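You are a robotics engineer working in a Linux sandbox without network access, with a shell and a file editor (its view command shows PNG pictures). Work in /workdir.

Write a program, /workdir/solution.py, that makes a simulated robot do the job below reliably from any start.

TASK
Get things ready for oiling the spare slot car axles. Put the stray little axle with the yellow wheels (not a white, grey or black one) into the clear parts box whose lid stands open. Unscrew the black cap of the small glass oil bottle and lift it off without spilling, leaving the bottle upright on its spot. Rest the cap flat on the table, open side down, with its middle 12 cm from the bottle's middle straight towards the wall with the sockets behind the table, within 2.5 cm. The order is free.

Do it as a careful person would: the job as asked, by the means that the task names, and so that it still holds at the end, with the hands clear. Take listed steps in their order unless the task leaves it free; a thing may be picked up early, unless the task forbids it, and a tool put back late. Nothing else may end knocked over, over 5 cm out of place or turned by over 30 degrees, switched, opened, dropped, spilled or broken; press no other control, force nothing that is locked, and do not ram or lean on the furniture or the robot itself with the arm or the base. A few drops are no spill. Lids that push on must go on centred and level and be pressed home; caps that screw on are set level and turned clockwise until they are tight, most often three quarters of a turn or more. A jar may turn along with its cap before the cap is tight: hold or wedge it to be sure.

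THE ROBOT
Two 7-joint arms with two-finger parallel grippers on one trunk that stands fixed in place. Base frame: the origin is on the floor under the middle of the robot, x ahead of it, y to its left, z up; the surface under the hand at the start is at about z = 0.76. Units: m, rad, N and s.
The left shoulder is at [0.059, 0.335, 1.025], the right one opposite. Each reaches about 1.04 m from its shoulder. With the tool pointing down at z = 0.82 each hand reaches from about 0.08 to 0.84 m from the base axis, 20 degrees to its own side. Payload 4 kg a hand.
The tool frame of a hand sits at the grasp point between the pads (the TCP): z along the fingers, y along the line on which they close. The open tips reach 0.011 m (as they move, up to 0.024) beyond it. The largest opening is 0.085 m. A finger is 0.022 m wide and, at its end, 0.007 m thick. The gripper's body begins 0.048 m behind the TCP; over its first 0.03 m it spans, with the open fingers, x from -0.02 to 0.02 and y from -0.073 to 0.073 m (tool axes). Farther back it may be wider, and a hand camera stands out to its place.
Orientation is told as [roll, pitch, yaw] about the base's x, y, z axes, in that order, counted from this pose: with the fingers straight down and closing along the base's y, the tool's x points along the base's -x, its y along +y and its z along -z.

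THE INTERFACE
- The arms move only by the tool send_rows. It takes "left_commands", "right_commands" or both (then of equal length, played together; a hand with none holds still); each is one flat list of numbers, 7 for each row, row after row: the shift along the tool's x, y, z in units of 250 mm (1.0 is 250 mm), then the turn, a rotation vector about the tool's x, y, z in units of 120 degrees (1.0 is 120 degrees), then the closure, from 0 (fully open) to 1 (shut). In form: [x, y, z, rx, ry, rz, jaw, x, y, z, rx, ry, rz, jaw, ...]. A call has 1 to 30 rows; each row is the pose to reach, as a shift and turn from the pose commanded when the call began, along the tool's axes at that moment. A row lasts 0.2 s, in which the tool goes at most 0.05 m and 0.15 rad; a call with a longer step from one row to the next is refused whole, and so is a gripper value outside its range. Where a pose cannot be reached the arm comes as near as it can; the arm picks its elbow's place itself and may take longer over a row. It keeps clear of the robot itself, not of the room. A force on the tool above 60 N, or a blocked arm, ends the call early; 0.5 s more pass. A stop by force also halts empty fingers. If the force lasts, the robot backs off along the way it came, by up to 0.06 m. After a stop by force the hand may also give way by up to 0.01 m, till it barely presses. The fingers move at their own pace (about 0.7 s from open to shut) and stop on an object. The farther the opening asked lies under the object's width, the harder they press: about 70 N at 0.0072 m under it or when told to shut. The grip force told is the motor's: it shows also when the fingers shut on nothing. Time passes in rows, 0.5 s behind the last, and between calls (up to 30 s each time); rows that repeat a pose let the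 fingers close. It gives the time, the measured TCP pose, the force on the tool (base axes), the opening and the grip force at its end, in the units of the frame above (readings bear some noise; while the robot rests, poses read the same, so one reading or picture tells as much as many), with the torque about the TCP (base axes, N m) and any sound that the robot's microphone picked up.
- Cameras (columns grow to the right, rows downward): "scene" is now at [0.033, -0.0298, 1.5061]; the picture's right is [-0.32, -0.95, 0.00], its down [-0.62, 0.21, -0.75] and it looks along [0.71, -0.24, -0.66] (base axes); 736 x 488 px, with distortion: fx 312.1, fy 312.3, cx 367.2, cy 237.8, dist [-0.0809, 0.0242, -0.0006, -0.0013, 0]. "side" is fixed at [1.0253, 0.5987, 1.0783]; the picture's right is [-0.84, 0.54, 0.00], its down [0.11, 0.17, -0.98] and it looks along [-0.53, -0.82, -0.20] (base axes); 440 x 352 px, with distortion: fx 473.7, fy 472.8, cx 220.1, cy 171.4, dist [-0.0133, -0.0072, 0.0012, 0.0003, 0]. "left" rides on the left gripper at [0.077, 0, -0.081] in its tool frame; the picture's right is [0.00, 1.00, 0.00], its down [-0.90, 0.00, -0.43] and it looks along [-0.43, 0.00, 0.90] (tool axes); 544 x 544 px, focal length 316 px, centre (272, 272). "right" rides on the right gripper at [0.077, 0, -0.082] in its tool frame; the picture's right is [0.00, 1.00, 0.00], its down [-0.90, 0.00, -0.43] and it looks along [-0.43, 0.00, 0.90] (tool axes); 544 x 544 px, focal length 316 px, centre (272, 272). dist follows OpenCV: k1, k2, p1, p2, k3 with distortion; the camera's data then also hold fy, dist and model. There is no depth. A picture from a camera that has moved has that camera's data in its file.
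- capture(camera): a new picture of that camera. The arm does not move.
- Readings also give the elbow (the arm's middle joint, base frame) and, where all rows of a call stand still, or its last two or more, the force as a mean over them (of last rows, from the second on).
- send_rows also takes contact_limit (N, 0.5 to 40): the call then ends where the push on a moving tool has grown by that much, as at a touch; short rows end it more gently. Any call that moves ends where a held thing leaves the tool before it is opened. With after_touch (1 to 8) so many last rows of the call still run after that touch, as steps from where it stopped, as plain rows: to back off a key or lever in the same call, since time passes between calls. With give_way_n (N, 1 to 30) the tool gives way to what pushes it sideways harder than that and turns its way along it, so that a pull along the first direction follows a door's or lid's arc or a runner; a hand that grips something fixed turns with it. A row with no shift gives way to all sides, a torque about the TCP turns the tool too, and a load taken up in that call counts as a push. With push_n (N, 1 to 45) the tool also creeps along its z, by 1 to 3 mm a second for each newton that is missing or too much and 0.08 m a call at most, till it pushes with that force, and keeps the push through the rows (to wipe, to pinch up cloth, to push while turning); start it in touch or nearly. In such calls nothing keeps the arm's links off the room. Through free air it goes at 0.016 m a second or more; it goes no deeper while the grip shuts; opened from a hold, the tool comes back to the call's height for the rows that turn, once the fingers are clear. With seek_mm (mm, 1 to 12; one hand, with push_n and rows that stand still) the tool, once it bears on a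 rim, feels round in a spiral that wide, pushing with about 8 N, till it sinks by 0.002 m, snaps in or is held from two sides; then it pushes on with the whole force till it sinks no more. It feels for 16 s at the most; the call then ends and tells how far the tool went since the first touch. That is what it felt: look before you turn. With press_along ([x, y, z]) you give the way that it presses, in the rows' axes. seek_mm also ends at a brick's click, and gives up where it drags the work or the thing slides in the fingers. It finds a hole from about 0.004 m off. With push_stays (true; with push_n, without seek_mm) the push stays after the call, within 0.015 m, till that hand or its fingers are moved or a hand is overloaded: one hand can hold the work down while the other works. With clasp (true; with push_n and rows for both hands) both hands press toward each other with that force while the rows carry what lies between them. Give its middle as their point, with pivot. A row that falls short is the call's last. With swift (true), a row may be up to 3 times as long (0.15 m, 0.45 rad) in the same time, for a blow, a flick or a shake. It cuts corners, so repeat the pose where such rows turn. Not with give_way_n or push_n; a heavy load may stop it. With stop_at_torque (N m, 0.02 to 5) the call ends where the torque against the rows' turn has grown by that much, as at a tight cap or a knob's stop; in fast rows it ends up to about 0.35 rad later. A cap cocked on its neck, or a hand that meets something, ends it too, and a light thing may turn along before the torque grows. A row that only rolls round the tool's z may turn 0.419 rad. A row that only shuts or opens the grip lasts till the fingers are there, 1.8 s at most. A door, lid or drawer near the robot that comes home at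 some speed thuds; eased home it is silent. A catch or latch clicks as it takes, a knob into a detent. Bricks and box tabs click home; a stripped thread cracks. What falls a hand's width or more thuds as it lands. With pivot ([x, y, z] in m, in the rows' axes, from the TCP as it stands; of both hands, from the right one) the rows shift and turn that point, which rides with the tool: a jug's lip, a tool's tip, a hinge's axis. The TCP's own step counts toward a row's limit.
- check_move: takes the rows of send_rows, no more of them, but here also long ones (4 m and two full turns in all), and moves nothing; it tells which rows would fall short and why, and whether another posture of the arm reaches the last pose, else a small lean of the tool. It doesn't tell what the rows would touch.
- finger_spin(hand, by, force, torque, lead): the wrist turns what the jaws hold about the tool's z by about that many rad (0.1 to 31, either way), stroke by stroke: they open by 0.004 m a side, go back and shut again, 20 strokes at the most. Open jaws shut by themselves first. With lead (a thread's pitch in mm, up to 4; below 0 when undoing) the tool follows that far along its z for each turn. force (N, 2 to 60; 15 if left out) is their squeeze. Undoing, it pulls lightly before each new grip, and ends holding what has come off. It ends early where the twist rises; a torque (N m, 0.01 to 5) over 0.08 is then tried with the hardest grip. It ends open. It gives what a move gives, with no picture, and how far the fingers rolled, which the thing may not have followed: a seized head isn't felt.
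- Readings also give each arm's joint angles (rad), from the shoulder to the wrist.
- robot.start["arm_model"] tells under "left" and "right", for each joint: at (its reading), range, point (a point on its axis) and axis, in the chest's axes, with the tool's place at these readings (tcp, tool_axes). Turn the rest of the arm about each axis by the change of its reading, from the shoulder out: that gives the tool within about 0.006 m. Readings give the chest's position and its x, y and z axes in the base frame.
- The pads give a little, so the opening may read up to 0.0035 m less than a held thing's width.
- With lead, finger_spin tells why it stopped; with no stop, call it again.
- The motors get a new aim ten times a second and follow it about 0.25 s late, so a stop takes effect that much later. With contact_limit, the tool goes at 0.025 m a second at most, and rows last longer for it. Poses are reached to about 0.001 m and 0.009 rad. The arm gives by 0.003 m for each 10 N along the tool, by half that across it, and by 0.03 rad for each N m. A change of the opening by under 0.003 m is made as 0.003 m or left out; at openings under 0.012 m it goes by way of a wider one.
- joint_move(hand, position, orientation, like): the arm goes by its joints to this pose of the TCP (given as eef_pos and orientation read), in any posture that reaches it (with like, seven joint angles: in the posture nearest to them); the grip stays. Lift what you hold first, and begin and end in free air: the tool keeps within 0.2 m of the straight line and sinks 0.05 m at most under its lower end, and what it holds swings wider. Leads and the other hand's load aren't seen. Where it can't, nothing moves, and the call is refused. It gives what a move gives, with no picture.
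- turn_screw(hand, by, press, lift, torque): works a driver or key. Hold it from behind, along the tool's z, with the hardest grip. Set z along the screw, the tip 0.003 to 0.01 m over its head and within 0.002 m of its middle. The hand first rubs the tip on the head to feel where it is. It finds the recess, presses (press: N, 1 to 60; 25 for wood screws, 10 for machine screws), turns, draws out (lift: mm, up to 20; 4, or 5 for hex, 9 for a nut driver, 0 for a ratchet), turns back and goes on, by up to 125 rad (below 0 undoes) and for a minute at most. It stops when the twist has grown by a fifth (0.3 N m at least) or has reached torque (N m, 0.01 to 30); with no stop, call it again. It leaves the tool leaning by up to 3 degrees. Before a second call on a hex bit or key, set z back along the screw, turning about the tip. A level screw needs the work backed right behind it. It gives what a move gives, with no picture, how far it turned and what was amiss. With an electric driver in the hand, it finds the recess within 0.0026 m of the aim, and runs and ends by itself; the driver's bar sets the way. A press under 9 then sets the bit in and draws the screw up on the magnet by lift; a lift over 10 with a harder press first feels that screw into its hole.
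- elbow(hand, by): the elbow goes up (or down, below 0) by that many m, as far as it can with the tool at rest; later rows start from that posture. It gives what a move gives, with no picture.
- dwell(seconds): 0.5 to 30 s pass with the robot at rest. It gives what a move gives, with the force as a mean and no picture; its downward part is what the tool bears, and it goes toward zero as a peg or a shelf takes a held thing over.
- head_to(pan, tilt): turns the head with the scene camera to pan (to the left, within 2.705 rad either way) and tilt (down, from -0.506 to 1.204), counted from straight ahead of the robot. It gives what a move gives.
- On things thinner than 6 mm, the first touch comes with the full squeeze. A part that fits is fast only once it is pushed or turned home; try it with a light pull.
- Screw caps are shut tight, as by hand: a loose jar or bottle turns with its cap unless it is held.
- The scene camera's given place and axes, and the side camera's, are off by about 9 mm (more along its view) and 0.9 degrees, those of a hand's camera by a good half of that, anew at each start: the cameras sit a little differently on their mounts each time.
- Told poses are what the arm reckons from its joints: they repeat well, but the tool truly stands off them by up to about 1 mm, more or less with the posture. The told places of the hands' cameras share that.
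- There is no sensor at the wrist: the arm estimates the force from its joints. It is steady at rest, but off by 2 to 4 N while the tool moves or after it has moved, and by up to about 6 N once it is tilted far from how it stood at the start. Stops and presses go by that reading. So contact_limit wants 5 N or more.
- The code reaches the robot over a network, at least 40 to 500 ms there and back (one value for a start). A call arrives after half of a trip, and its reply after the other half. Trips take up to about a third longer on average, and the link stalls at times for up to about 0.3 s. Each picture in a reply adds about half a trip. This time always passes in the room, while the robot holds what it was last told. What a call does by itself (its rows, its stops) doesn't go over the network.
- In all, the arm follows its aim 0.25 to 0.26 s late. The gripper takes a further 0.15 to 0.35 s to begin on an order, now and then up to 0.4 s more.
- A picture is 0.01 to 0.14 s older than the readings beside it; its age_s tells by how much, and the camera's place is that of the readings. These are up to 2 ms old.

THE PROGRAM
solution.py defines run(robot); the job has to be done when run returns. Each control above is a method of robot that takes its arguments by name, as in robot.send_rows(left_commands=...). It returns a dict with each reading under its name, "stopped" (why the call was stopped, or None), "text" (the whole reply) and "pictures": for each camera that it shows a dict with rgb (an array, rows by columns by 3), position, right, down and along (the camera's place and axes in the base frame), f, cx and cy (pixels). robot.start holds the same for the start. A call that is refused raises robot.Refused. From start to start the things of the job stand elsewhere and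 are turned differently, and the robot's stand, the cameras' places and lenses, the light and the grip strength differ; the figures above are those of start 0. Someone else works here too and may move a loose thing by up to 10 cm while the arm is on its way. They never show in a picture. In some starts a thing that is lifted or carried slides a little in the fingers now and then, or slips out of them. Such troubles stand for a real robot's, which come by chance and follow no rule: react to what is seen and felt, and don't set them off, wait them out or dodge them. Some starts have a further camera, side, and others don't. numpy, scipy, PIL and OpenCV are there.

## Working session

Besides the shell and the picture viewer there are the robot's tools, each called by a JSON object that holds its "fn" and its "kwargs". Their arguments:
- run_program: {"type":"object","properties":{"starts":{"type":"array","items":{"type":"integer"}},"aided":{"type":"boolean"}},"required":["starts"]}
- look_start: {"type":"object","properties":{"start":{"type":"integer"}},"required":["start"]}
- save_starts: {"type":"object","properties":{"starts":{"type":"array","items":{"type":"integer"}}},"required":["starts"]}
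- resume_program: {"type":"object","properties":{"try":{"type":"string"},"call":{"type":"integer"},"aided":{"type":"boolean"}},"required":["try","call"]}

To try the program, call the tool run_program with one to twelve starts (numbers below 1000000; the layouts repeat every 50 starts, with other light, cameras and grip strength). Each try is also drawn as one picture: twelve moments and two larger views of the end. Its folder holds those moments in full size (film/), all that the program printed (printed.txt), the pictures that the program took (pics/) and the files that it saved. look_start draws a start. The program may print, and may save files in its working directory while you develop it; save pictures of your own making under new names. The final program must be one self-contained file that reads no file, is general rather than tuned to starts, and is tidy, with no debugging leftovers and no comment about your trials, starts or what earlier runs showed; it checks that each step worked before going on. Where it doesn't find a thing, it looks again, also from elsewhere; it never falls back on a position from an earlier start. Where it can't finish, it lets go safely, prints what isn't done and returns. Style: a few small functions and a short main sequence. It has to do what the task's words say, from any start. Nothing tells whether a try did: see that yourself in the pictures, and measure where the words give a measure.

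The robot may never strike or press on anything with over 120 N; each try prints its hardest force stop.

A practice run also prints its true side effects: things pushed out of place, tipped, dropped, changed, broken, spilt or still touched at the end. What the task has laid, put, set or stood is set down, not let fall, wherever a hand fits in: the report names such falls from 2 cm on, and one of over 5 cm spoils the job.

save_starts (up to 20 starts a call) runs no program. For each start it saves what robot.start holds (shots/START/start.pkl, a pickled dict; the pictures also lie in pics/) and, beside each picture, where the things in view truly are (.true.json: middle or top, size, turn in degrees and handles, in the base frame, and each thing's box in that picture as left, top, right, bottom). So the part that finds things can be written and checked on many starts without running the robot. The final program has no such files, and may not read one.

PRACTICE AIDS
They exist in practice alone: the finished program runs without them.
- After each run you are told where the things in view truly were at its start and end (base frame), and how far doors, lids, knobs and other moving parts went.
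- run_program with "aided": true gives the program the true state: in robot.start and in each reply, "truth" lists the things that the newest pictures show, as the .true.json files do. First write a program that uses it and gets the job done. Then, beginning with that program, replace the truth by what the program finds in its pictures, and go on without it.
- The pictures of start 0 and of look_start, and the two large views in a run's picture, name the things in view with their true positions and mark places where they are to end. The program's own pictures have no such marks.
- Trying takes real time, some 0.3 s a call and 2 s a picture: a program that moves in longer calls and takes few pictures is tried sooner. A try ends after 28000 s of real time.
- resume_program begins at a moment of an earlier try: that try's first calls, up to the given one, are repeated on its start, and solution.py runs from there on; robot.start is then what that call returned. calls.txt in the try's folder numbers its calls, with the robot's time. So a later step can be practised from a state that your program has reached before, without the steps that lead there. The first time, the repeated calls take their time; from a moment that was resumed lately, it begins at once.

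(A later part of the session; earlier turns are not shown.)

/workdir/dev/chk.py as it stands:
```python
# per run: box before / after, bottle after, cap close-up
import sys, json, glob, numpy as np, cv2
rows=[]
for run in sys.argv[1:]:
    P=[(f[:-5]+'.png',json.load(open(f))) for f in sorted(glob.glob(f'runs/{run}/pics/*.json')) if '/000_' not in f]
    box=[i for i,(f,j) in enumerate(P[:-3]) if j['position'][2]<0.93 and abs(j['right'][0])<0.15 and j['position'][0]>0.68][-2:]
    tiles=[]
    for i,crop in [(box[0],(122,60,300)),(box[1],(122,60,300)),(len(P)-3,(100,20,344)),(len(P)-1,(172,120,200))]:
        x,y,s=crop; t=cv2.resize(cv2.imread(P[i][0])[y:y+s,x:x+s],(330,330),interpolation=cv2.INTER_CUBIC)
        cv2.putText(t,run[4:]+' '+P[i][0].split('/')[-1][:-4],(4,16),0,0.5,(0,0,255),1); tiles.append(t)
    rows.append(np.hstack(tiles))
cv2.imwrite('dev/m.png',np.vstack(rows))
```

View /workdir/dev/m.png

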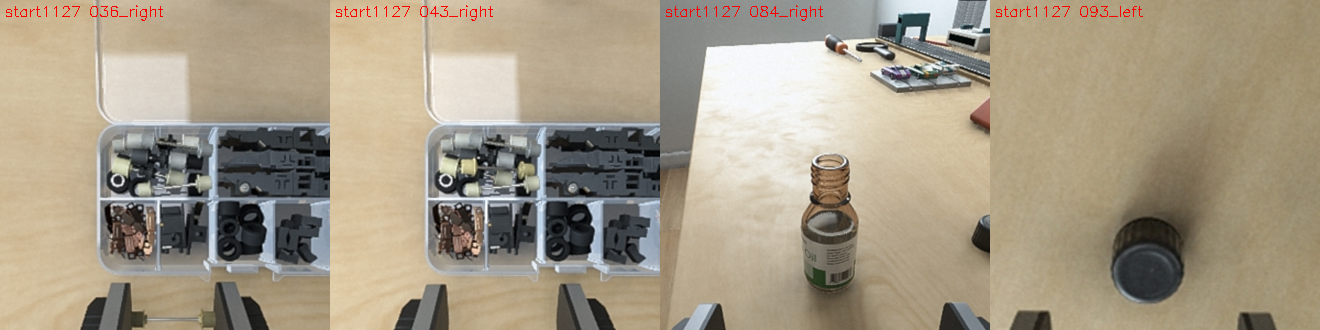

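{"fn": "run_program", "kwargs": {"starts": [40,41,42,43,44,45,46,47,48,49]}}

```text
start 40: the program ran to its end; ended at 163 s after 75 calls; force stops 0; side effects: none; picture: runs/032_start40/film.png
truly, at the start (base frame, m): front axle middle [0.561, -0.341, 0.764], turned -55.0 degrees; parts box middle [0.779, -0.053, 0.77], turned -90.0 degrees; axle oil bottle middle [0.49, 0.03, 0.8], turned -90.0 degrees; lid middle [0.49, 0.03, 0.834], turned -90.0 degrees; work table front strip top [0.525, -0.05, 0.76], turned -90.0 degrees; throttle plunger middle [0.772, 0.22, 0.81], slid to -0.0 (shut 0.0, open 0.013)
truly, at the end (base frame, m): front axle middle [0.793, -0.018, 0.776], turned -90.0 degrees; parts box middle [0.779, -0.053, 0.77], turned -90.0 degrees; axle oil bottle middle [0.49, 0.031, 0.8], turned -90.0 degrees; lid middle [0.609, 0.032, 0.769], turned 55.0 degrees; work table front strip top [0.525, -0.05, 0.76], turned -90.0 degrees; slot car middle [0.73, 0.455, 0.778], turned 90.0 degrees; parts brush middle [0.73, -0.56, 0.768], turned -82.0 degrees; slot car middle [0.775, 0.445, 0.778], turned 90.0 degrees; pit board middle [0.775, 0.45, 0.764], turned -90.0 degrees; pliers middle [0.792, -0.55, 0.768], turned -96.0 degrees; scorched armature middle [0.749, -0.318, 0.768], turned -98.0 degrees; slot car middle [0.82, 0.458, 0.777], turned 90.0 degrees; rear wheelset middle [0.788, -0.355, 0.769], turned -115.0 degrees; parts tray middle [0.775, -0.32, 0.767], turned -90.0 degrees; split tyre middle [0.755, -0.285, 0.767], turned -90.0 degrees; motor armature middle [0.796, -0.312, 0.768], turned -70.0 degrees
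truly, parts that move: throttle plunger slides from 0 (shut) to 13 (open) mm: -0 at the start, -0 to -0 on the way, -0 at the end; parts box lid turns from 0 (shut) to 172 (open) degrees: 172 at the start, 172 to 172 on the way, 172 at the end; parts box latch turns from 0 (shut) to 110 (open) degrees: 13 at the start, 13 to 13 on the way, 13 at the end
Done: axle in the box
Done: bottle open and upright on its spot
Done: cap at rest behind the bottle

start 41: the program ran to its end; ended at 169 s after 77 calls; force stops 0; side effects: none; picture: runs/032_start41/film.png
truly, at the start (base frame, m): front axle middle [0.725, -0.078, 0.764], turned -85.0 degrees; parts box middle [0.879, 0.047, 0.77], turned -90.0 degrees; axle oil bottle middle [0.59, 0.13, 0.8], turned -90.0 degrees; lid middle [0.59, 0.13, 0.834], turned -90.0 degrees; work table front strip top [0.625, 0.05, 0.76], turned -90.0 degrees
truly, at the end (base frame, m): front axle middle [0.893, 0.082, 0.776], turned -90.0 degrees; parts box middle [0.879, 0.047, 0.77], turned -90.0 degrees; axle oil bottle middle [0.591, 0.13, 0.8], turned -92.0 degrees; lid middle [0.71, 0.13, 0.769], turned 56.0 degrees; work table front strip top [0.625, 0.05, 0.76], turned -90.0 degrees; parts brush middle [0.83, -0.46, 0.768], turned -82.0 degrees; slot car middle [0.83, 0.555, 0.778], turned 90.0 degrees; slot car middle [0.875, 0.545, 0.778], turned 90.0 degrees; pit board middle [0.875, 0.55, 0.764], turned -90.0 degrees; sponge middle [0.85, -0.64, 0.776]; throttle plunger middle [0.872, 0.32, 0.81], slid to -0.0 (shut 0.0, open 0.013); pliers middle [0.892, -0.45, 0.768], turned -96.0 degrees; speed controller middle [0.88, 0.32, 0.779], turned -90.0 degrees; slot car middle [0.92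, 0.558, 0.777], turned 90.0 degrees; scorched armature middle [0.849, -0.218, 0.768], turned -98.0 degrees; rear wheelset middle [0.888, -0.255, 0.769], turned -115.0 degrees
truly, parts that move: throttle plunger slides from 0 (shut) to 13 (open) mm: -0 at the start, -0 to -0 on the way, -0 at the end; parts box lid turns from 0 (shut) to 172 (open) degrees: 172 at the start, 172 to 172 on the way, 172 at the end; parts box latch turns from 0 (shut) to 110 (open) degrees: 13 at the start, 13 to 13 on the way, 13 at the end
Done: axle in the box
Done: bottle open and upright on its spot
Done: cap at rest behind the bottle

start 42: the program ran to its end; ended at 165 s after 76 calls; force stops 0; side effects: none; picture: runs/032_start42/film.png
truly, at the start (base frame, m): front axle middle [0.67, -0.116, 0.764], turned 141.0 degrees; parts box middle [0.879, -0.003, 0.77], turned -90.0 degrees; axle oil bottle middle [0.59, 0.08, 0.8], turned -90.0 degrees; lid middle [0.59, 0.08, 0.834], turned -90.0 degrees; work table front strip top [0.625, 0.0, 0.76], turned -90.0 degrees
truly, at the end (base frame, m): front axle middle [0.894, 0.032, 0.776], turned 88.0 degrees; parts box middle [0.879, -0.003, 0.77], turned -90.0 degrees; axle oil bottle middle [0.59, 0.08, 0.8], turned -90.0 degrees; lid middle [0.711, 0.078, 0.769], turned 60.0 degrees; work table front strip top [0.625, 0.0, 0.76], turned -90.0 degrees; slot car middle [0.83, 0.505, 0.778], turned 90.0 degrees; parts brush middle [0.83, -0.51, 0.768], turned -82.0 degrees; slot car middle [0.875, 0.495, 0.778], turned 90.0 degrees; pit board middle [0.875, 0.5, 0.764], turned -90.0 degrees; pliers middle [0.892, -0.5, 0.768], turned -96.0 degrees; sponge middle [0.85, -0.69, 0.776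]; slot car middle [0.92, 0.508, 0.777], turned 90.0 degrees; throttle plunger middle [0.872, 0.27, 0.81], slid to -0.0 (shut 0.0, open 0.013); rear wheelset middle [0.888, -0.305, 0.769], turned -115.0 degrees; speed controller middle [0.88, 0.27, 0.779], turned -90.0 degrees; parts tray middle [0.875, -0.27, 0.767], turned -90.0 degrees
truly, parts that move: throttle plunger slides from 0 (shut) to 13 (open) mm: -0 at the start, -0 to -0 on the way, -0 at the end
Done: axle in the box
Done: bottle open and upright on its spot
Done: cap at rest behind the bottle

start 43: the program ran to its end; ended at 170 s after 79 calls; force stops 0; side effects: none; picture: runs/032_start43/film.png
truly, at the start (base frame, m): front axle middle [0.655, -0.115, 0.764], turned -149.0 degrees; parts box middle [0.829, -0.003, 0.77], turned -90.0 degrees; axle oil bottle middle [0.54, 0.08, 0.8], turned -90.0 degrees; lid middle [0.54, 0.08, 0.834], turned -90.0 degrees; work table front strip top [0.575, 0.0, 0.76], turned -90.0 degrees
truly, at the end (base frame, m): front axle middle [0.844, 0.029, 0.777], turned -89.0 degrees; parts box middle [0.829, -0.003, 0.77], turned -90.0 degrees; axle oil bottle middle [0.538, 0.081, 0.8], turned -89.0 degrees; lid middle [0.658, 0.081, 0.769], turned 60.0 degrees; work table front strip top [0.575, 0.0, 0.76], turned -90.0 degrees; slot car middle [0.78, 0.505, 0.778], turned 90.0 degrees; parts brush middle [0.78, -0.51, 0.768], turned -82.0 degrees; slot car middle [0.825, 0.495, 0.778], turned 90.0 degrees; pit board middle [0.825, 0.5, 0.764], turned -90.0 degrees; pliers middle [0.842, -0.5, 0.768], turned -96.0 degrees; slot car middle [0.87, 0.508, 0.777], turned 90.0 degrees; throttle plunger middle [0.822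, 0.27, 0.81], slid to -0.0 (shut 0.0, open 0.013); sponge middle [0.8, -0.69, 0.776]; scorched armature middle [0.799, -0.268, 0.768], turned -98.0 degrees; rear wheelset middle [0.838, -0.305, 0.769], turned -115.0 degrees; speed controller middle [0.83, 0.27, 0.779], turned -90.0 degrees
truly, parts that move: throttle plunger slides from 0 (shut) to 13 (open) mm: -0 at the start, -0 to -0 on the way, -0 at the end; parts box lid turns from 0 (shut) to 172 (open) degrees: 172 at the start, 172 to 172 on the way, 172 at the end; parts box latch turns from 0 (shut) to 110 (open) degrees: 13 at the start, 13 to 13 on the way, 13 at the end
Done: axle in the box
Done: bottle open and upright on its spot
Done: cap at rest behind the bottle

start 44: the program ran to its end; ended at 164 s after 75 calls; force stops 0; side effects: none; picture: runs/032_start44/film.png
truly, at the start (base frame, m): front axle middle [0.641, -0.188, 0.764], turned -102.0 degrees; parts box middle [0.879, -0.003, 0.77], turned -90.0 degrees; axle oil bottle middle [0.59, 0.08, 0.8], turned -90.0 degrees; lid middle [0.59, 0.08, 0.834], turned -90.0 degrees; work table front strip top [0.625, 0.0, 0.76], turned -90.0 degrees
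truly, at the end (base frame, m): front axle middle [0.893, 0.031, 0.777], turned -88.0 degrees; parts box middle [0.879, -0.003, 0.77], turned -90.0 degrees; axle oil bottle middle [0.589, 0.08, 0.8], turned -89.0 degrees; lid middle [0.709, 0.081, 0.769], turned 61.0 degrees; work table front strip top [0.625, 0.0, 0.76], turned -90.0 degrees; slot car middle [0.83, 0.505, 0.778], turned 90.0 degrees; parts brush middle [0.83, -0.51, 0.768], turned -82.0 degrees; slot car middle [0.875, 0.495, 0.778], turned 90.0 degrees; pit board middle [0.875, 0.5, 0.764], turned -90.0 degrees; pliers middle [0.892, -0.5, 0.768], turned -96.0 degrees; sponge middle [0.85, -0.69, 0.776]; slot car middle [0.92, 0.508, 0.777], turned 90.0 degrees; throttle plunger middle [0.872, 0.27, 0.81], slid to -0.0 (shut 0.0, open 0.013); scorched armature middle [0.849, -0.268, 0.768], turned -98.0 degrees; rear wheelset middle [0.888, -0.305, 0.769], turned -115.0 degrees; speed controller middle [0.88, 0.27, 0.779], turned -90.0 degrees
truly, parts that move: throttle plunger slides from 0 (shut) to 13 (open) mm: -0 at the start, -0 to -0 on the way, -0 at the end
Done: axle in the box
Done: bottle open and upright on its spot
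Done: cap at rest behind the bottle

start 45: the program ran to its end; ended at 172 s after 73 calls; force stops 0; side effects: none; picture: runs/032_start45/film.png
truly, at the start (base frame, m): front axle middle [0.654, -0.065, 0.764], turned -64.0 degrees; parts box middle [0.879, 0.047, 0.77], turned -90.0 degrees; axle oil bottle middle [0.59, 0.13, 0.8], turned -90.0 degrees; lid middle [0.59, 0.13, 0.834], turned -90.0 degrees; work table front strip top [0.625, 0.05, 0.76], turned -90.0 degrees
truly, at the end (base frame, m): front axle middle [0.893, 0.082, 0.777], turned -82.0 degrees; parts box middle [0.879, 0.047, 0.77], turned -90.0 degrees; axle oil bottle middle [0.589, 0.131, 0.8], turned -89.0 degrees; lid middle [0.709, 0.13, 0.769], turned 61.0 degrees; work table front strip top [0.625, 0.05, 0.76], turned -90.0 degrees; parts brush middle [0.83, -0.46, 0.768], turned -82.0 degrees; slot car middle [0.83, 0.555, 0.778], turned 90.0 degrees; slot car middle [0.875, 0.545, 0.778], turned 90.0 degrees; pit board middle [0.875, 0.55, 0.764], turned -90.0 degrees; sponge middle [0.85, -0.64, 0.776]; throttle plunger middle [0.872, 0.32, 0.81], slid to -0.0 (shut 0.0, open 0.013); pliers middle [0.892, -0.45, 0.768], turned -96.0 degrees; speed controller middle [0.88, 0.32, 0.779], turned -90.0 degrees; slot car middle [0.92, 0.558, 0.777], turned 90.0 degrees; scorched armature middle [0.849, -0.218, 0.768], turned -98.0 degrees; rear wheelset middle [0.888, -0.255, 0.769], turned -115.0 degrees
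truly, parts that move: throttle plunger slides from 0 (shut) to 13 (open) mm: -0 at the start, -0 to -0 on the way, -0 at the end; parts box lid turns from 0 (shut) to 172 (open) degrees: 172 at the start, 172 to 172 on the way, 172 at the end; parts box latch turns from 0 (shut) to 110 (open) degrees: 13 at the start, 13 to 13 on the way, 13 at the end
Done: axle in the box
Done: bottle open and upright on its spot
Done: cap at rest behind the bottle

start 46: the program ran to its end; ended at 158 s after 74 calls; force stops 0; side effects: none; picture: runs/032_start46/film.png
truly, at the start (base frame, m): front axle middle [0.513, -0.006, 0.764], turned 73.0 degrees; parts box middle [0.829, -0.003, 0.77], turned -90.0 degrees; axle oil bottle middle [0.54, 0.08, 0.8], turned -90.0 degrees; lid middle [0.54, 0.08, 0.834], turned -90.0 degrees; work table front strip top [0.575, 0.0, 0.76], turned -90.0 degrees; throttle plunger middle [0.822, 0.27, 0.81], slid to -0.0 (shut 0.0, open 0.013); scorched armature middle [0.799, -0.268, 0.768], turned -98.0 degrees; split tyre middle [0.805, -0.235, 0.767], turned -90.0 degrees; speed controller middle [0.83, 0.27, 0.779], turned -90.0 degrees; parts tray middle [0.825, -0.27, 0.767], turned -90.0 degrees; motor armature middle [0.846, -0.262, 0.768], turned -70.0 degrees
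truly, at the end (base frame, m): front axle middle [0.842, 0.028, 0.776], turned 106.0 degrees; parts box middle [0.829, -0.003, 0.77], turned -90.0 degrees; axle oil bottle middle [0.54, 0.08, 0.8], turned -90.0 degrees; lid middle [0.659, 0.081, 0.769], turned 59.0 degrees; work table front strip top [0.575, 0.0, 0.76], turned -90.0 degrees; slot car middle [0.78, 0.505, 0.778], turned 90.0 degrees; parts brush middle [0.78, -0.51, 0.768], turned -82.0 degrees; slot car middle [0.825, 0.495, 0.778], turned 90.0 degrees; pit board middle [0.825, 0.5, 0.764], turned -90.0 degrees; pliers middle [0.842, -0.5, 0.768], turned -96.0 degrees; slot car middle [0.87, 0.508, 0.777], turned 90.0 degrees; throttle plunger middle [0.822, 0.27, 0.81], slid to -0.0 (shut 0.0, open 0.013); sponge middle [0.8, -0.69, 0.776]; speed controller middle [0.83, 0.27, 0.779], turned -90.0 degrees; parts tray middle [0.825, -0.27, 0.767], turned -90.0 degrees; cross screwdriver middle [0.77, 0.77, 0.775], turned -85.0 degrees
truly, parts that move: throttle plunger slides from 0 (shut) to 13 (open) mm: -0 at the start, -0 to -0 on the way, -0 at the end
Done: axle in the box
Done: bottle open and upright on its spot
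Done: cap at rest behind the bottle

start 47: the program ran to its end; ended at 171 s after 75 calls; force stops 0; side effects: none; picture: runs/032_start47/film.png
truly, at the start (base frame, m): front axle middle [0.504, -0.249, 0.764], turned -66.0 degrees; parts box middle [0.779, -0.053, 0.77], turned -90.0 degrees; axle oil bottle middle [0.49, 0.03, 0.8], turned -90.0 degrees; lid middle [0.49, 0.03, 0.834], turned -90.0 degrees; work table front strip top [0.525, -0.05, 0.76], turned -90.0 degrees; throttle plunger middle [0.772, 0.22, 0.81], slid to -0.0 (shut 0.0, open 0.013); speed controller middle [0.78, 0.22, 0.779], turned -90.0 degrees; purple car rear wheels middle [0.73, 0.435, 0.774], turned to 0.0 degrees (shut 0.0, open 360.0); motor end bell middle [0.767, -0.019, 0.773], turned -87.0 degrees; slot car middle [0.73, 0.455, 0.778], turned 90.0 degrees; controller lead middle [0.843, 0.18, 0.765]; motor bulkhead middle [0.766, -0.03, 0.766], turned -6.0 degrees; slot car tyre middle [0.758, -0.045, 0.771], turned -75.0 degrees; front axle middle [0.786, -0.02, 0.776], turned -83.0 degrees; rear axle middle [0.792, -0.008, 0.773], turned -103.0 degrees; slot car tyre middle [0.769, -0.045, 0.772], turned -91.0 degrees
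truly, at the end (base frame, m): front axle middle [0.794, -0.018, 0.776], turned -92.0 degrees; parts box middle [0.779, -0.053, 0.77], turned -90.0 degrees; axle oil bottle middle [0.489, 0.031, 0.8], turned -89.0 degrees; lid middle [0.61, 0.03, 0.769], turned 60.0 degrees; work table front strip top [0.525, -0.05, 0.76], turned -90.0 degrees; slot car middle [0.73, 0.455, 0.778], turned 90.0 degrees; parts brush middle [0.73, -0.56, 0.768], turned -82.0 degrees; slot car middle [0.775, 0.445, 0.778], turned 90.0 degrees; pit board middle [0.775, 0.45, 0.764], turned -90.0 degrees; pliers middle [0.792, -0.55, 0.768], turned -96.0 degrees; scorched armature middle [0.749, -0.318, 0.768], turned -98.0 degrees; slot car middle [0.82, 0.458, 0.777], turned 90.0 degrees; rear wheelset middle [0.788, -0.355, 0.769], turned -115.0 degrees; parts tray middle [0.775, -0.32, 0.767], turned -90.0 degrees; split tyre middle [0.755, -0.285, 0.767], turned -90.0 degrees; cross screwdriver middle [0.72, 0.72, 0.775], turned -85.0 degrees
truly, parts that move: throttle plunger slides from 0 (shut) to 13 (open) mm: -0 at the start, -0 to -0 on the way, -0 at the end; purple car rear wheels turns from 0 (shut) to 360 (open) degrees: 0 at the start, 0 to 0 on the way, 0 at the end
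Done: axle in the box
Done: bottle open and upright on its spot
Done: cap at rest behind the bottle

start 48: the program ran to its end; ended at 196 s after 79 calls; force stops 0; side effects: none; picture: runs/032_start48/film.png
truly, at the start (base frame, m): front axle middle [0.734, -0.171, 0.764], turned -155.0 degrees; parts box middle [0.879, 0.047, 0.77], turned -90.0 degrees; axle oil bottle middle [0.59, 0.13, 0.8], turned -90.0 degrees; lid middle [0.59, 0.13, 0.834], turned -90.0 degrees; work table front strip top [0.625, 0.05, 0.76], turned -90.0 degrees; scorched armature middle [0.849, -0.218, 0.768], turned -98.0 degrees; split tyre middle [0.855, -0.185, 0.767], turned -90.0 degrees
truly, at the end (base frame, m): front axle middle [0.893, 0.081, 0.777], turned -88.0 degrees; parts box middle [0.879, 0.047, 0.77], turned -90.0 degrees; axle oil bottle middle [0.591, 0.13, 0.8], turned -91.0 degrees; lid middle [0.711, 0.13, 0.769], turned 54.0 degrees; work table front strip top [0.625, 0.05, 0.76], turned -90.0 degrees; parts brush middle [0.83, -0.46, 0.768], turned -82.0 degrees; slot car middle [0.83, 0.555, 0.778], turned 90.0 degrees; slot car middle [0.875, 0.545, 0.778], turned 90.0 degrees; pit board middle [0.875, 0.55, 0.764], turned -90.0 degrees; sponge middle [0.85, -0.64, 0.776]; throttle plunger middle [0.872, 0.32, 0.81], slid to -0.0 (shut 0.0, open 0.013); pliers middle [0.892, -0.45, 0.768], turned -96.0 degrees; speed controller middle [0.88, 0.32, 0.779], turned -90.0 degrees; cleaning rag middle [0.692, -0.672, 0.623], its own corners [[0.574, -0.565, 0.623], [0.583, -0.783, 0.624], [0.803, -0.774, 0.623], [0.794, -0.557, 0.624]], 100% lying open; slot car middle [0.92, 0.558, 0.777], turned 90.0 degrees; rear wheelset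 middle [0.888, -0.255, 0.769], turned -115.0 degrees
truly, parts that move: throttle plunger slides from 0 (shut) to 13 (open) mm: -0 at the start, -0 to -0 on the way, -0 at the end
Done: axle in the box
Done: bottle open and upright on its spot
Done: cap at rest behind the bottle

start 49: the program ran to its end; ended at 193 s after 79 calls; force stops 0; side effects: none; picture: runs/032_start49/film.png
truly, at the start (base frame, m): front axle middle [0.55, -0.31, 0.764], turned -141.0 degrees; parts box middle [0.829, -0.053, 0.77], turned -90.0 degrees; axle oil bottle middle [0.54, 0.03, 0.8], turned -90.0 degrees; lid middle [0.54, 0.03, 0.834], turned -90.0 degrees; work table front strip top [0.575, -0.05, 0.76], turned -90.0 degrees; throttle plunger middle [0.822, 0.22, 0.81], slid to -0.0 (shut 0.0, open 0.013); speed controller middle [0.83, 0.22, 0.779], turned -90.0 degrees; tarnished pickup shoe middle [0.814, 0.005, 0.769], turned 2.0 degrees; tarnished pickup shoe middle [0.814, 0.009, 0.764], turned -6.0 degrees; box divider middle [0.814, -0.013, 0.771], turned -90.0 degrees; motor end bell middle [0.817, -0.019, 0.773], turned -87.0 degrees; motor bulkhead middle [0.816, -0.019, 0.765], turned -3.0 degrees; slot car tyre middle [0.808, -0.045, 0.771], turned -75.0 degrees; scorched armature middle [0.799, -0.318, 0.768], turned -98.0 degrees
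truly, at the end (base frame, m): front axle middle [0.844, -0.017, 0.776], turned -93.0 degrees; parts box middle [0.829, -0.053, 0.77], turned -90.0 degrees; axle oil bottle middle [0.539, 0.031, 0.8], turned -89.0 degrees; lid middle [0.659, 0.031, 0.769], turned 57.0 degrees; work table front strip top [0.575, -0.05, 0.76], turned -90.0 degrees; slot car middle [0.78, 0.455, 0.778], turned 90.0 degrees; parts brush middle [0.78, -0.56, 0.768], turned -82.0 degrees; slot car middle [0.825, 0.445, 0.778], turned 90.0 degrees; pit board middle [0.825, 0.45, 0.764], turned -90.0 degrees; pliers middle [0.842, -0.55, 0.768], turned -96.0 degrees; scorched armature middle [0.799, -0.318, 0.768], turned -98.0 degrees; rear wheelset middle [0.838, -0.355, 0.769], turned -115.0 degrees; slot car middle [0.87, 0.458, 0.777], turned 90.0 degrees; parts tray middle [0.825, -0.32, 0.767], turned -90.0 degrees; split tyre middle [0.805, -0.285, 0.767], turned -90.0 degrees; cross screwdriver middle [0.77, 0.72, 0.775], turned -85.0 degrees
truly, parts that move: throttle plunger slides from 0 (shut) to 13 (open) mm: -0 at the start, -0 to -0 on the way, -0 at the end
Done: axle in the box
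Done: bottle open and upright on its spot
Done: cap at rest behind the bottle
```

```bash
cd /workdir && python3 dev/chk.py 032_start4{0,1,2,3,4} && cp dev/m.png dev/m1.png && python3 dev/chk.py 032_start4{5,6,7,8,9} && cp dev/m.png dev/m2.png; md5sum solution.py runs/032_start40/solution.py
```

```text
85e2492db015302b38da31faba8e0930  solution.py
85e2492db015302b38da31faba8e0930  runs/032_start40/solution.pyTraceback (most recent call last):
  File "/workdir/dev/chk.py", line 8, in <module>
    for i,crop in [(box[0],(122,60,300)),(box[1],(122,60,300)),(len(P)-3,(100,20,344)),(len(P)-1,(172,120,200))]:
                    ~~~^^^
IndexError: list index out of range
```

View /workdir/dev/m1.png

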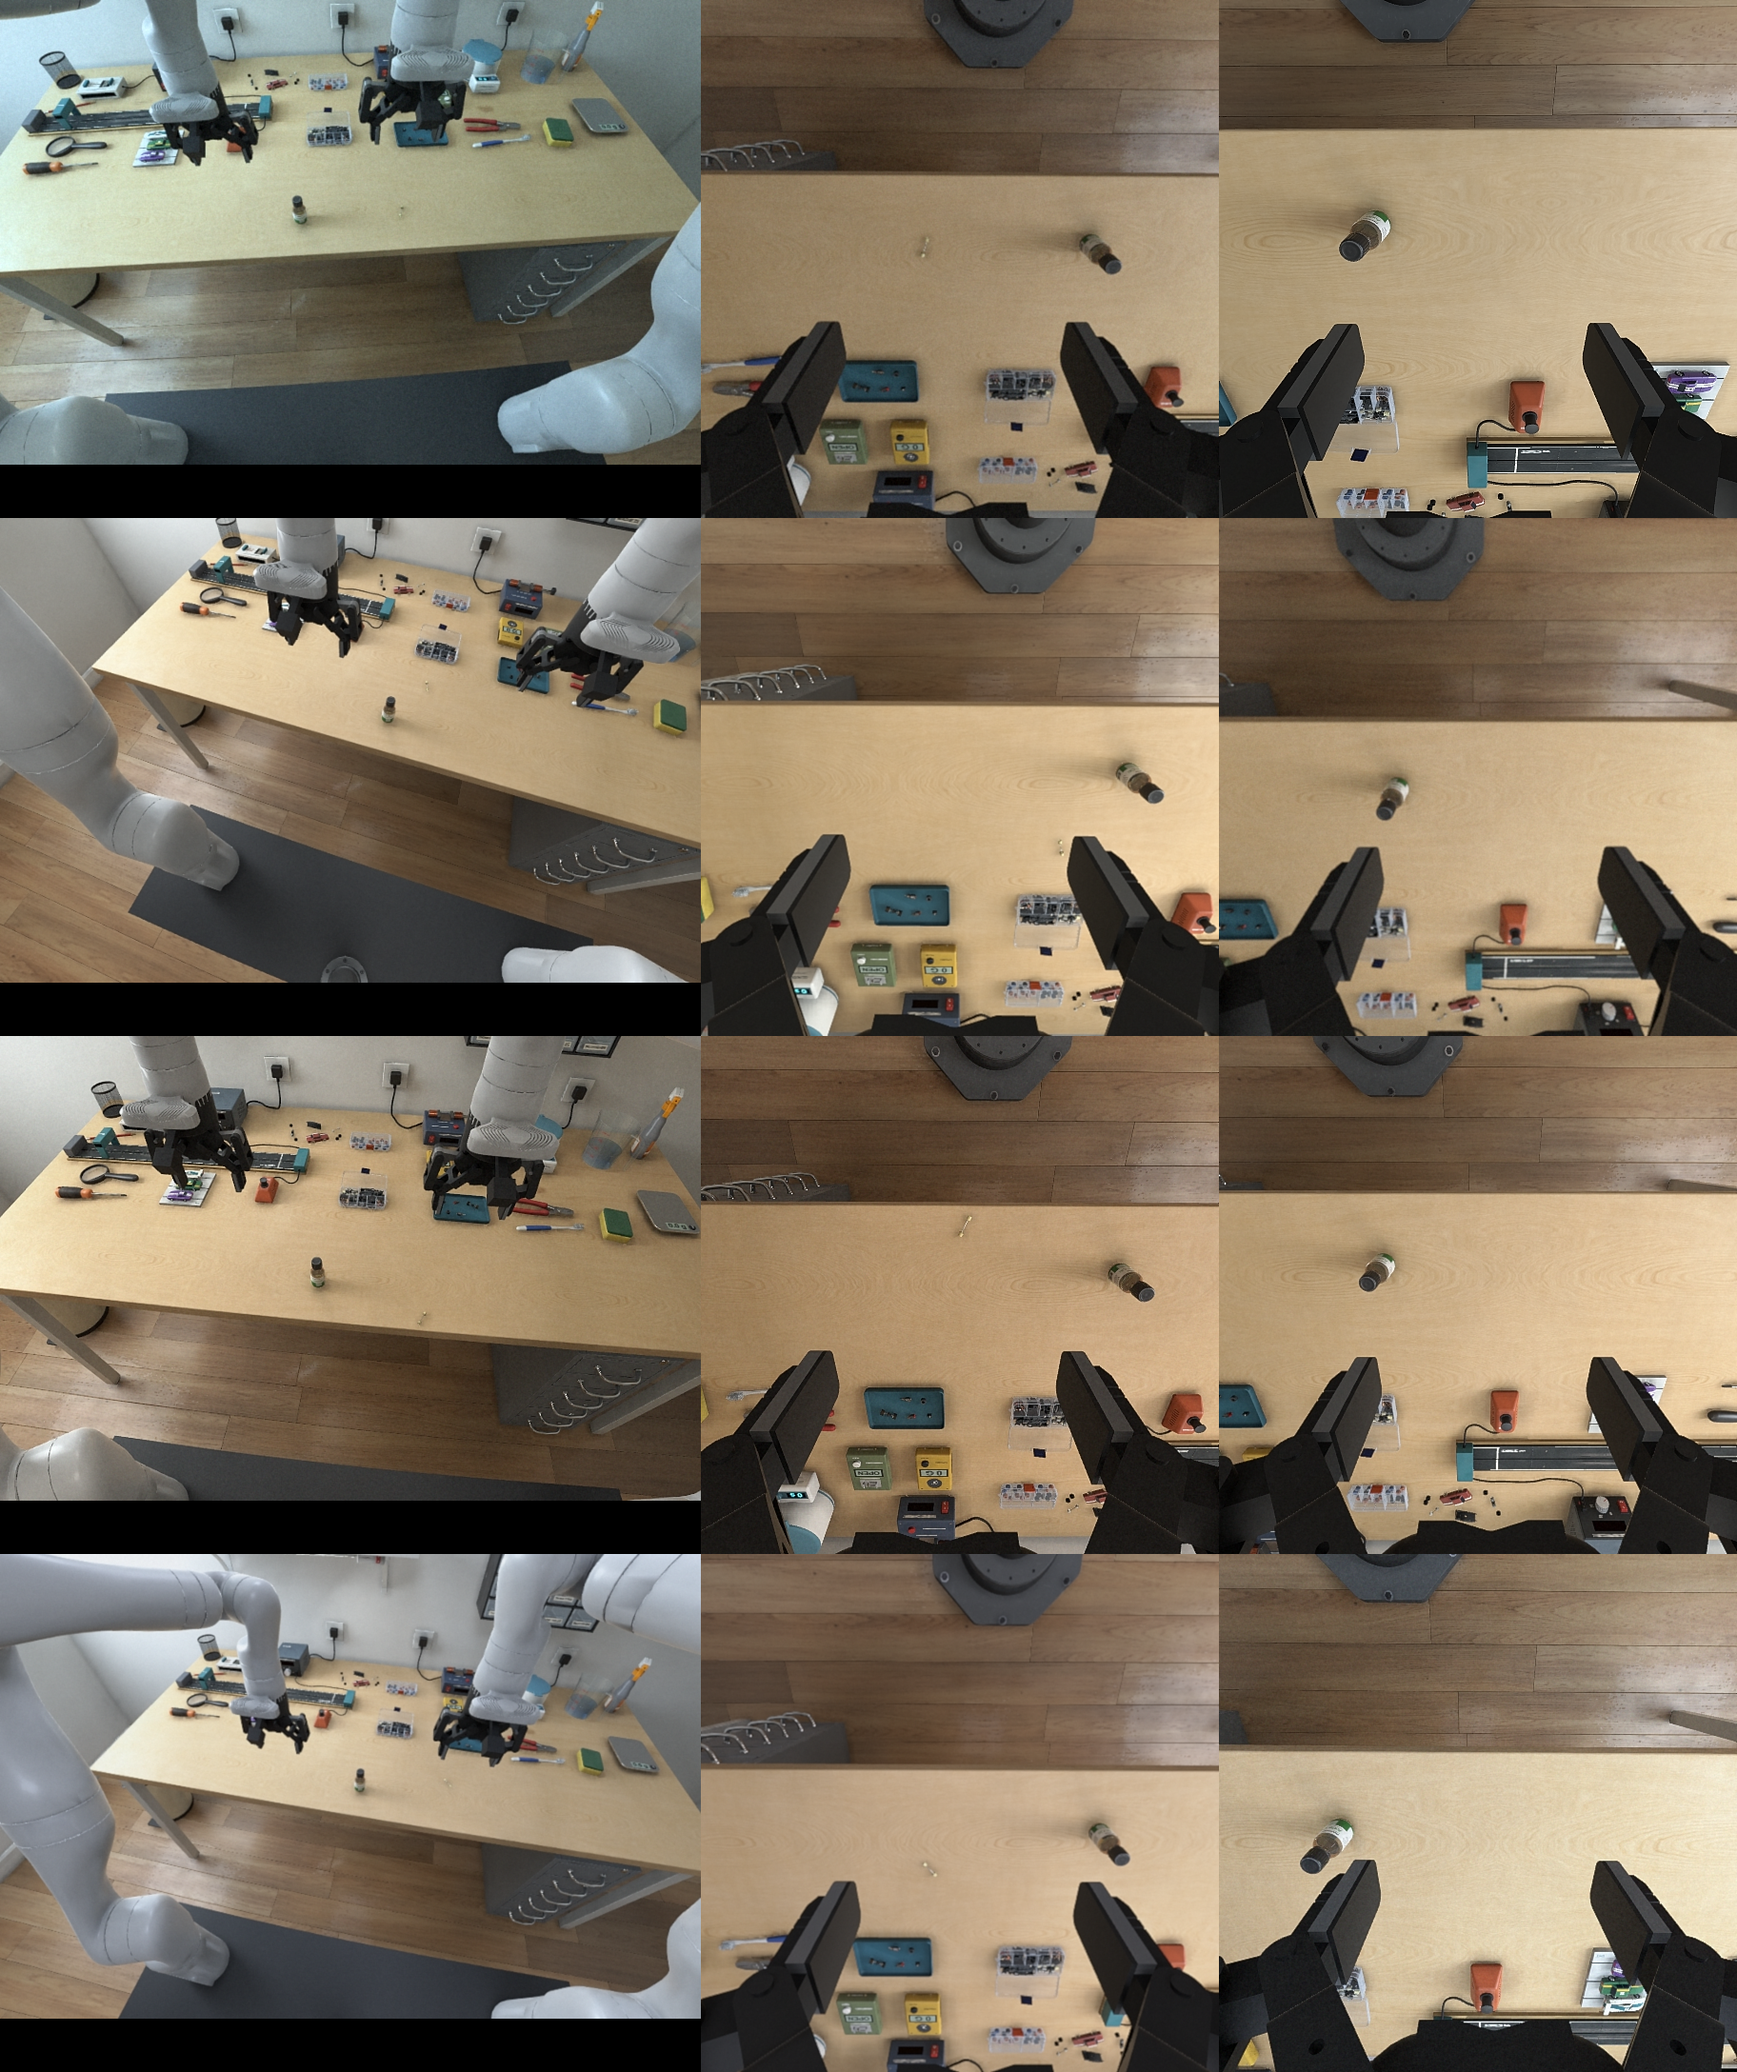

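View /workdir/dev/m2.png

```text
The path /workdir/dev/m2.png does not exist. Please provide a valid path.
```

View /workdir/runs/032_start48/film.png

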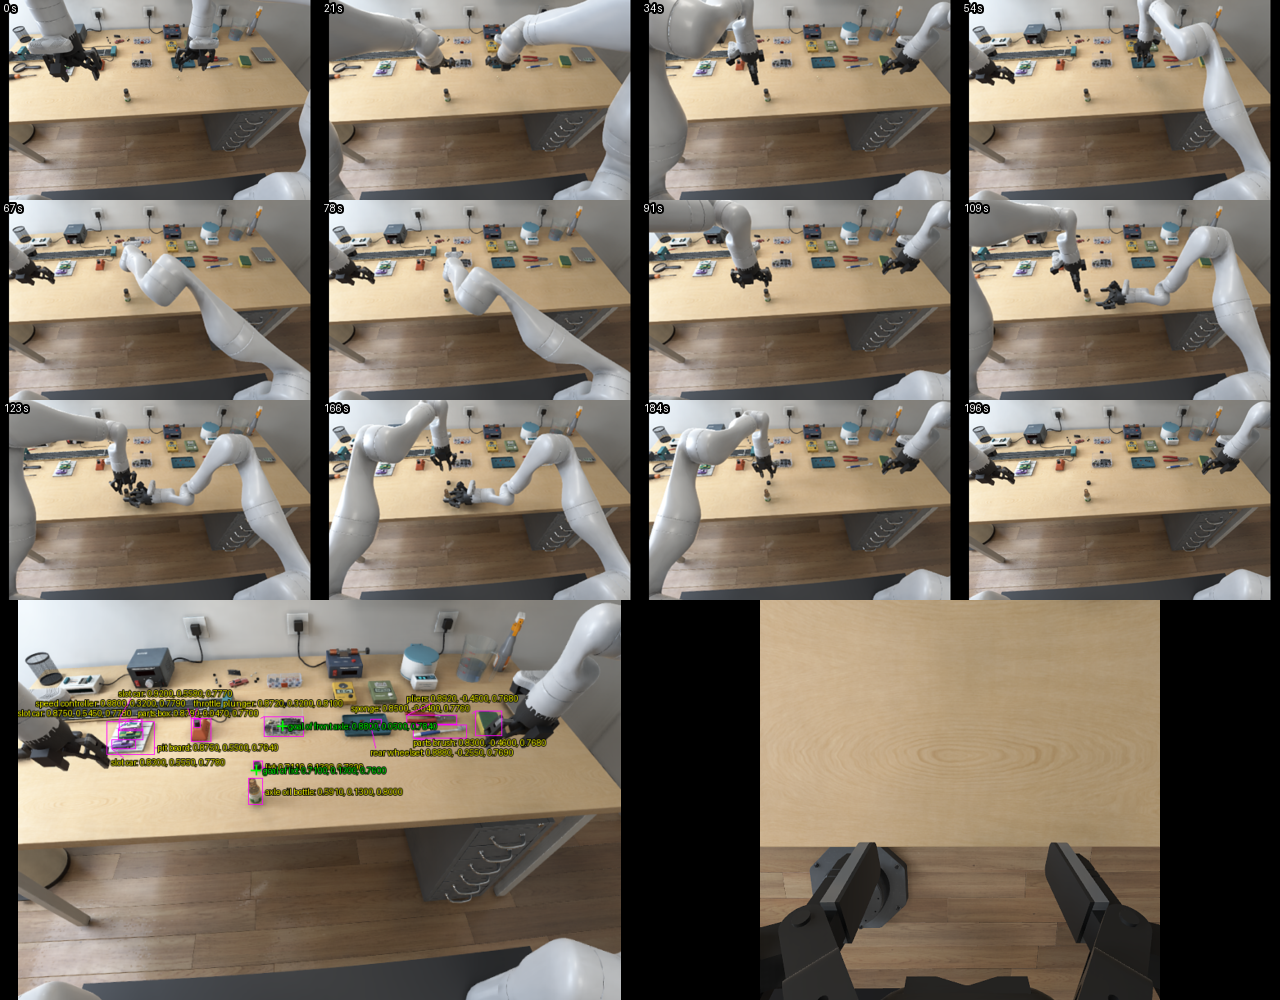

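```bash
cd /workdir && sed -i 's/^    box=.*/    box=[len(P)-10,len(P)-9]/' dev/chk.py && python3 dev/chk.py 032_start4{0,1,2,3,4} && cp dev/m.png dev/final_a.png && python3 dev/chk.py 032_start4{5,6,7,8,9} && cp dev/m.png dev/final_b.png; ls -la dev/final_*.png
```

```text
-rw-r--r-- 1 agent agent 3070053 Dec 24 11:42 dev/final_a.png
-rw-r--r-- 1 agent agent 3057497 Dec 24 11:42 dev/final_b.png
```

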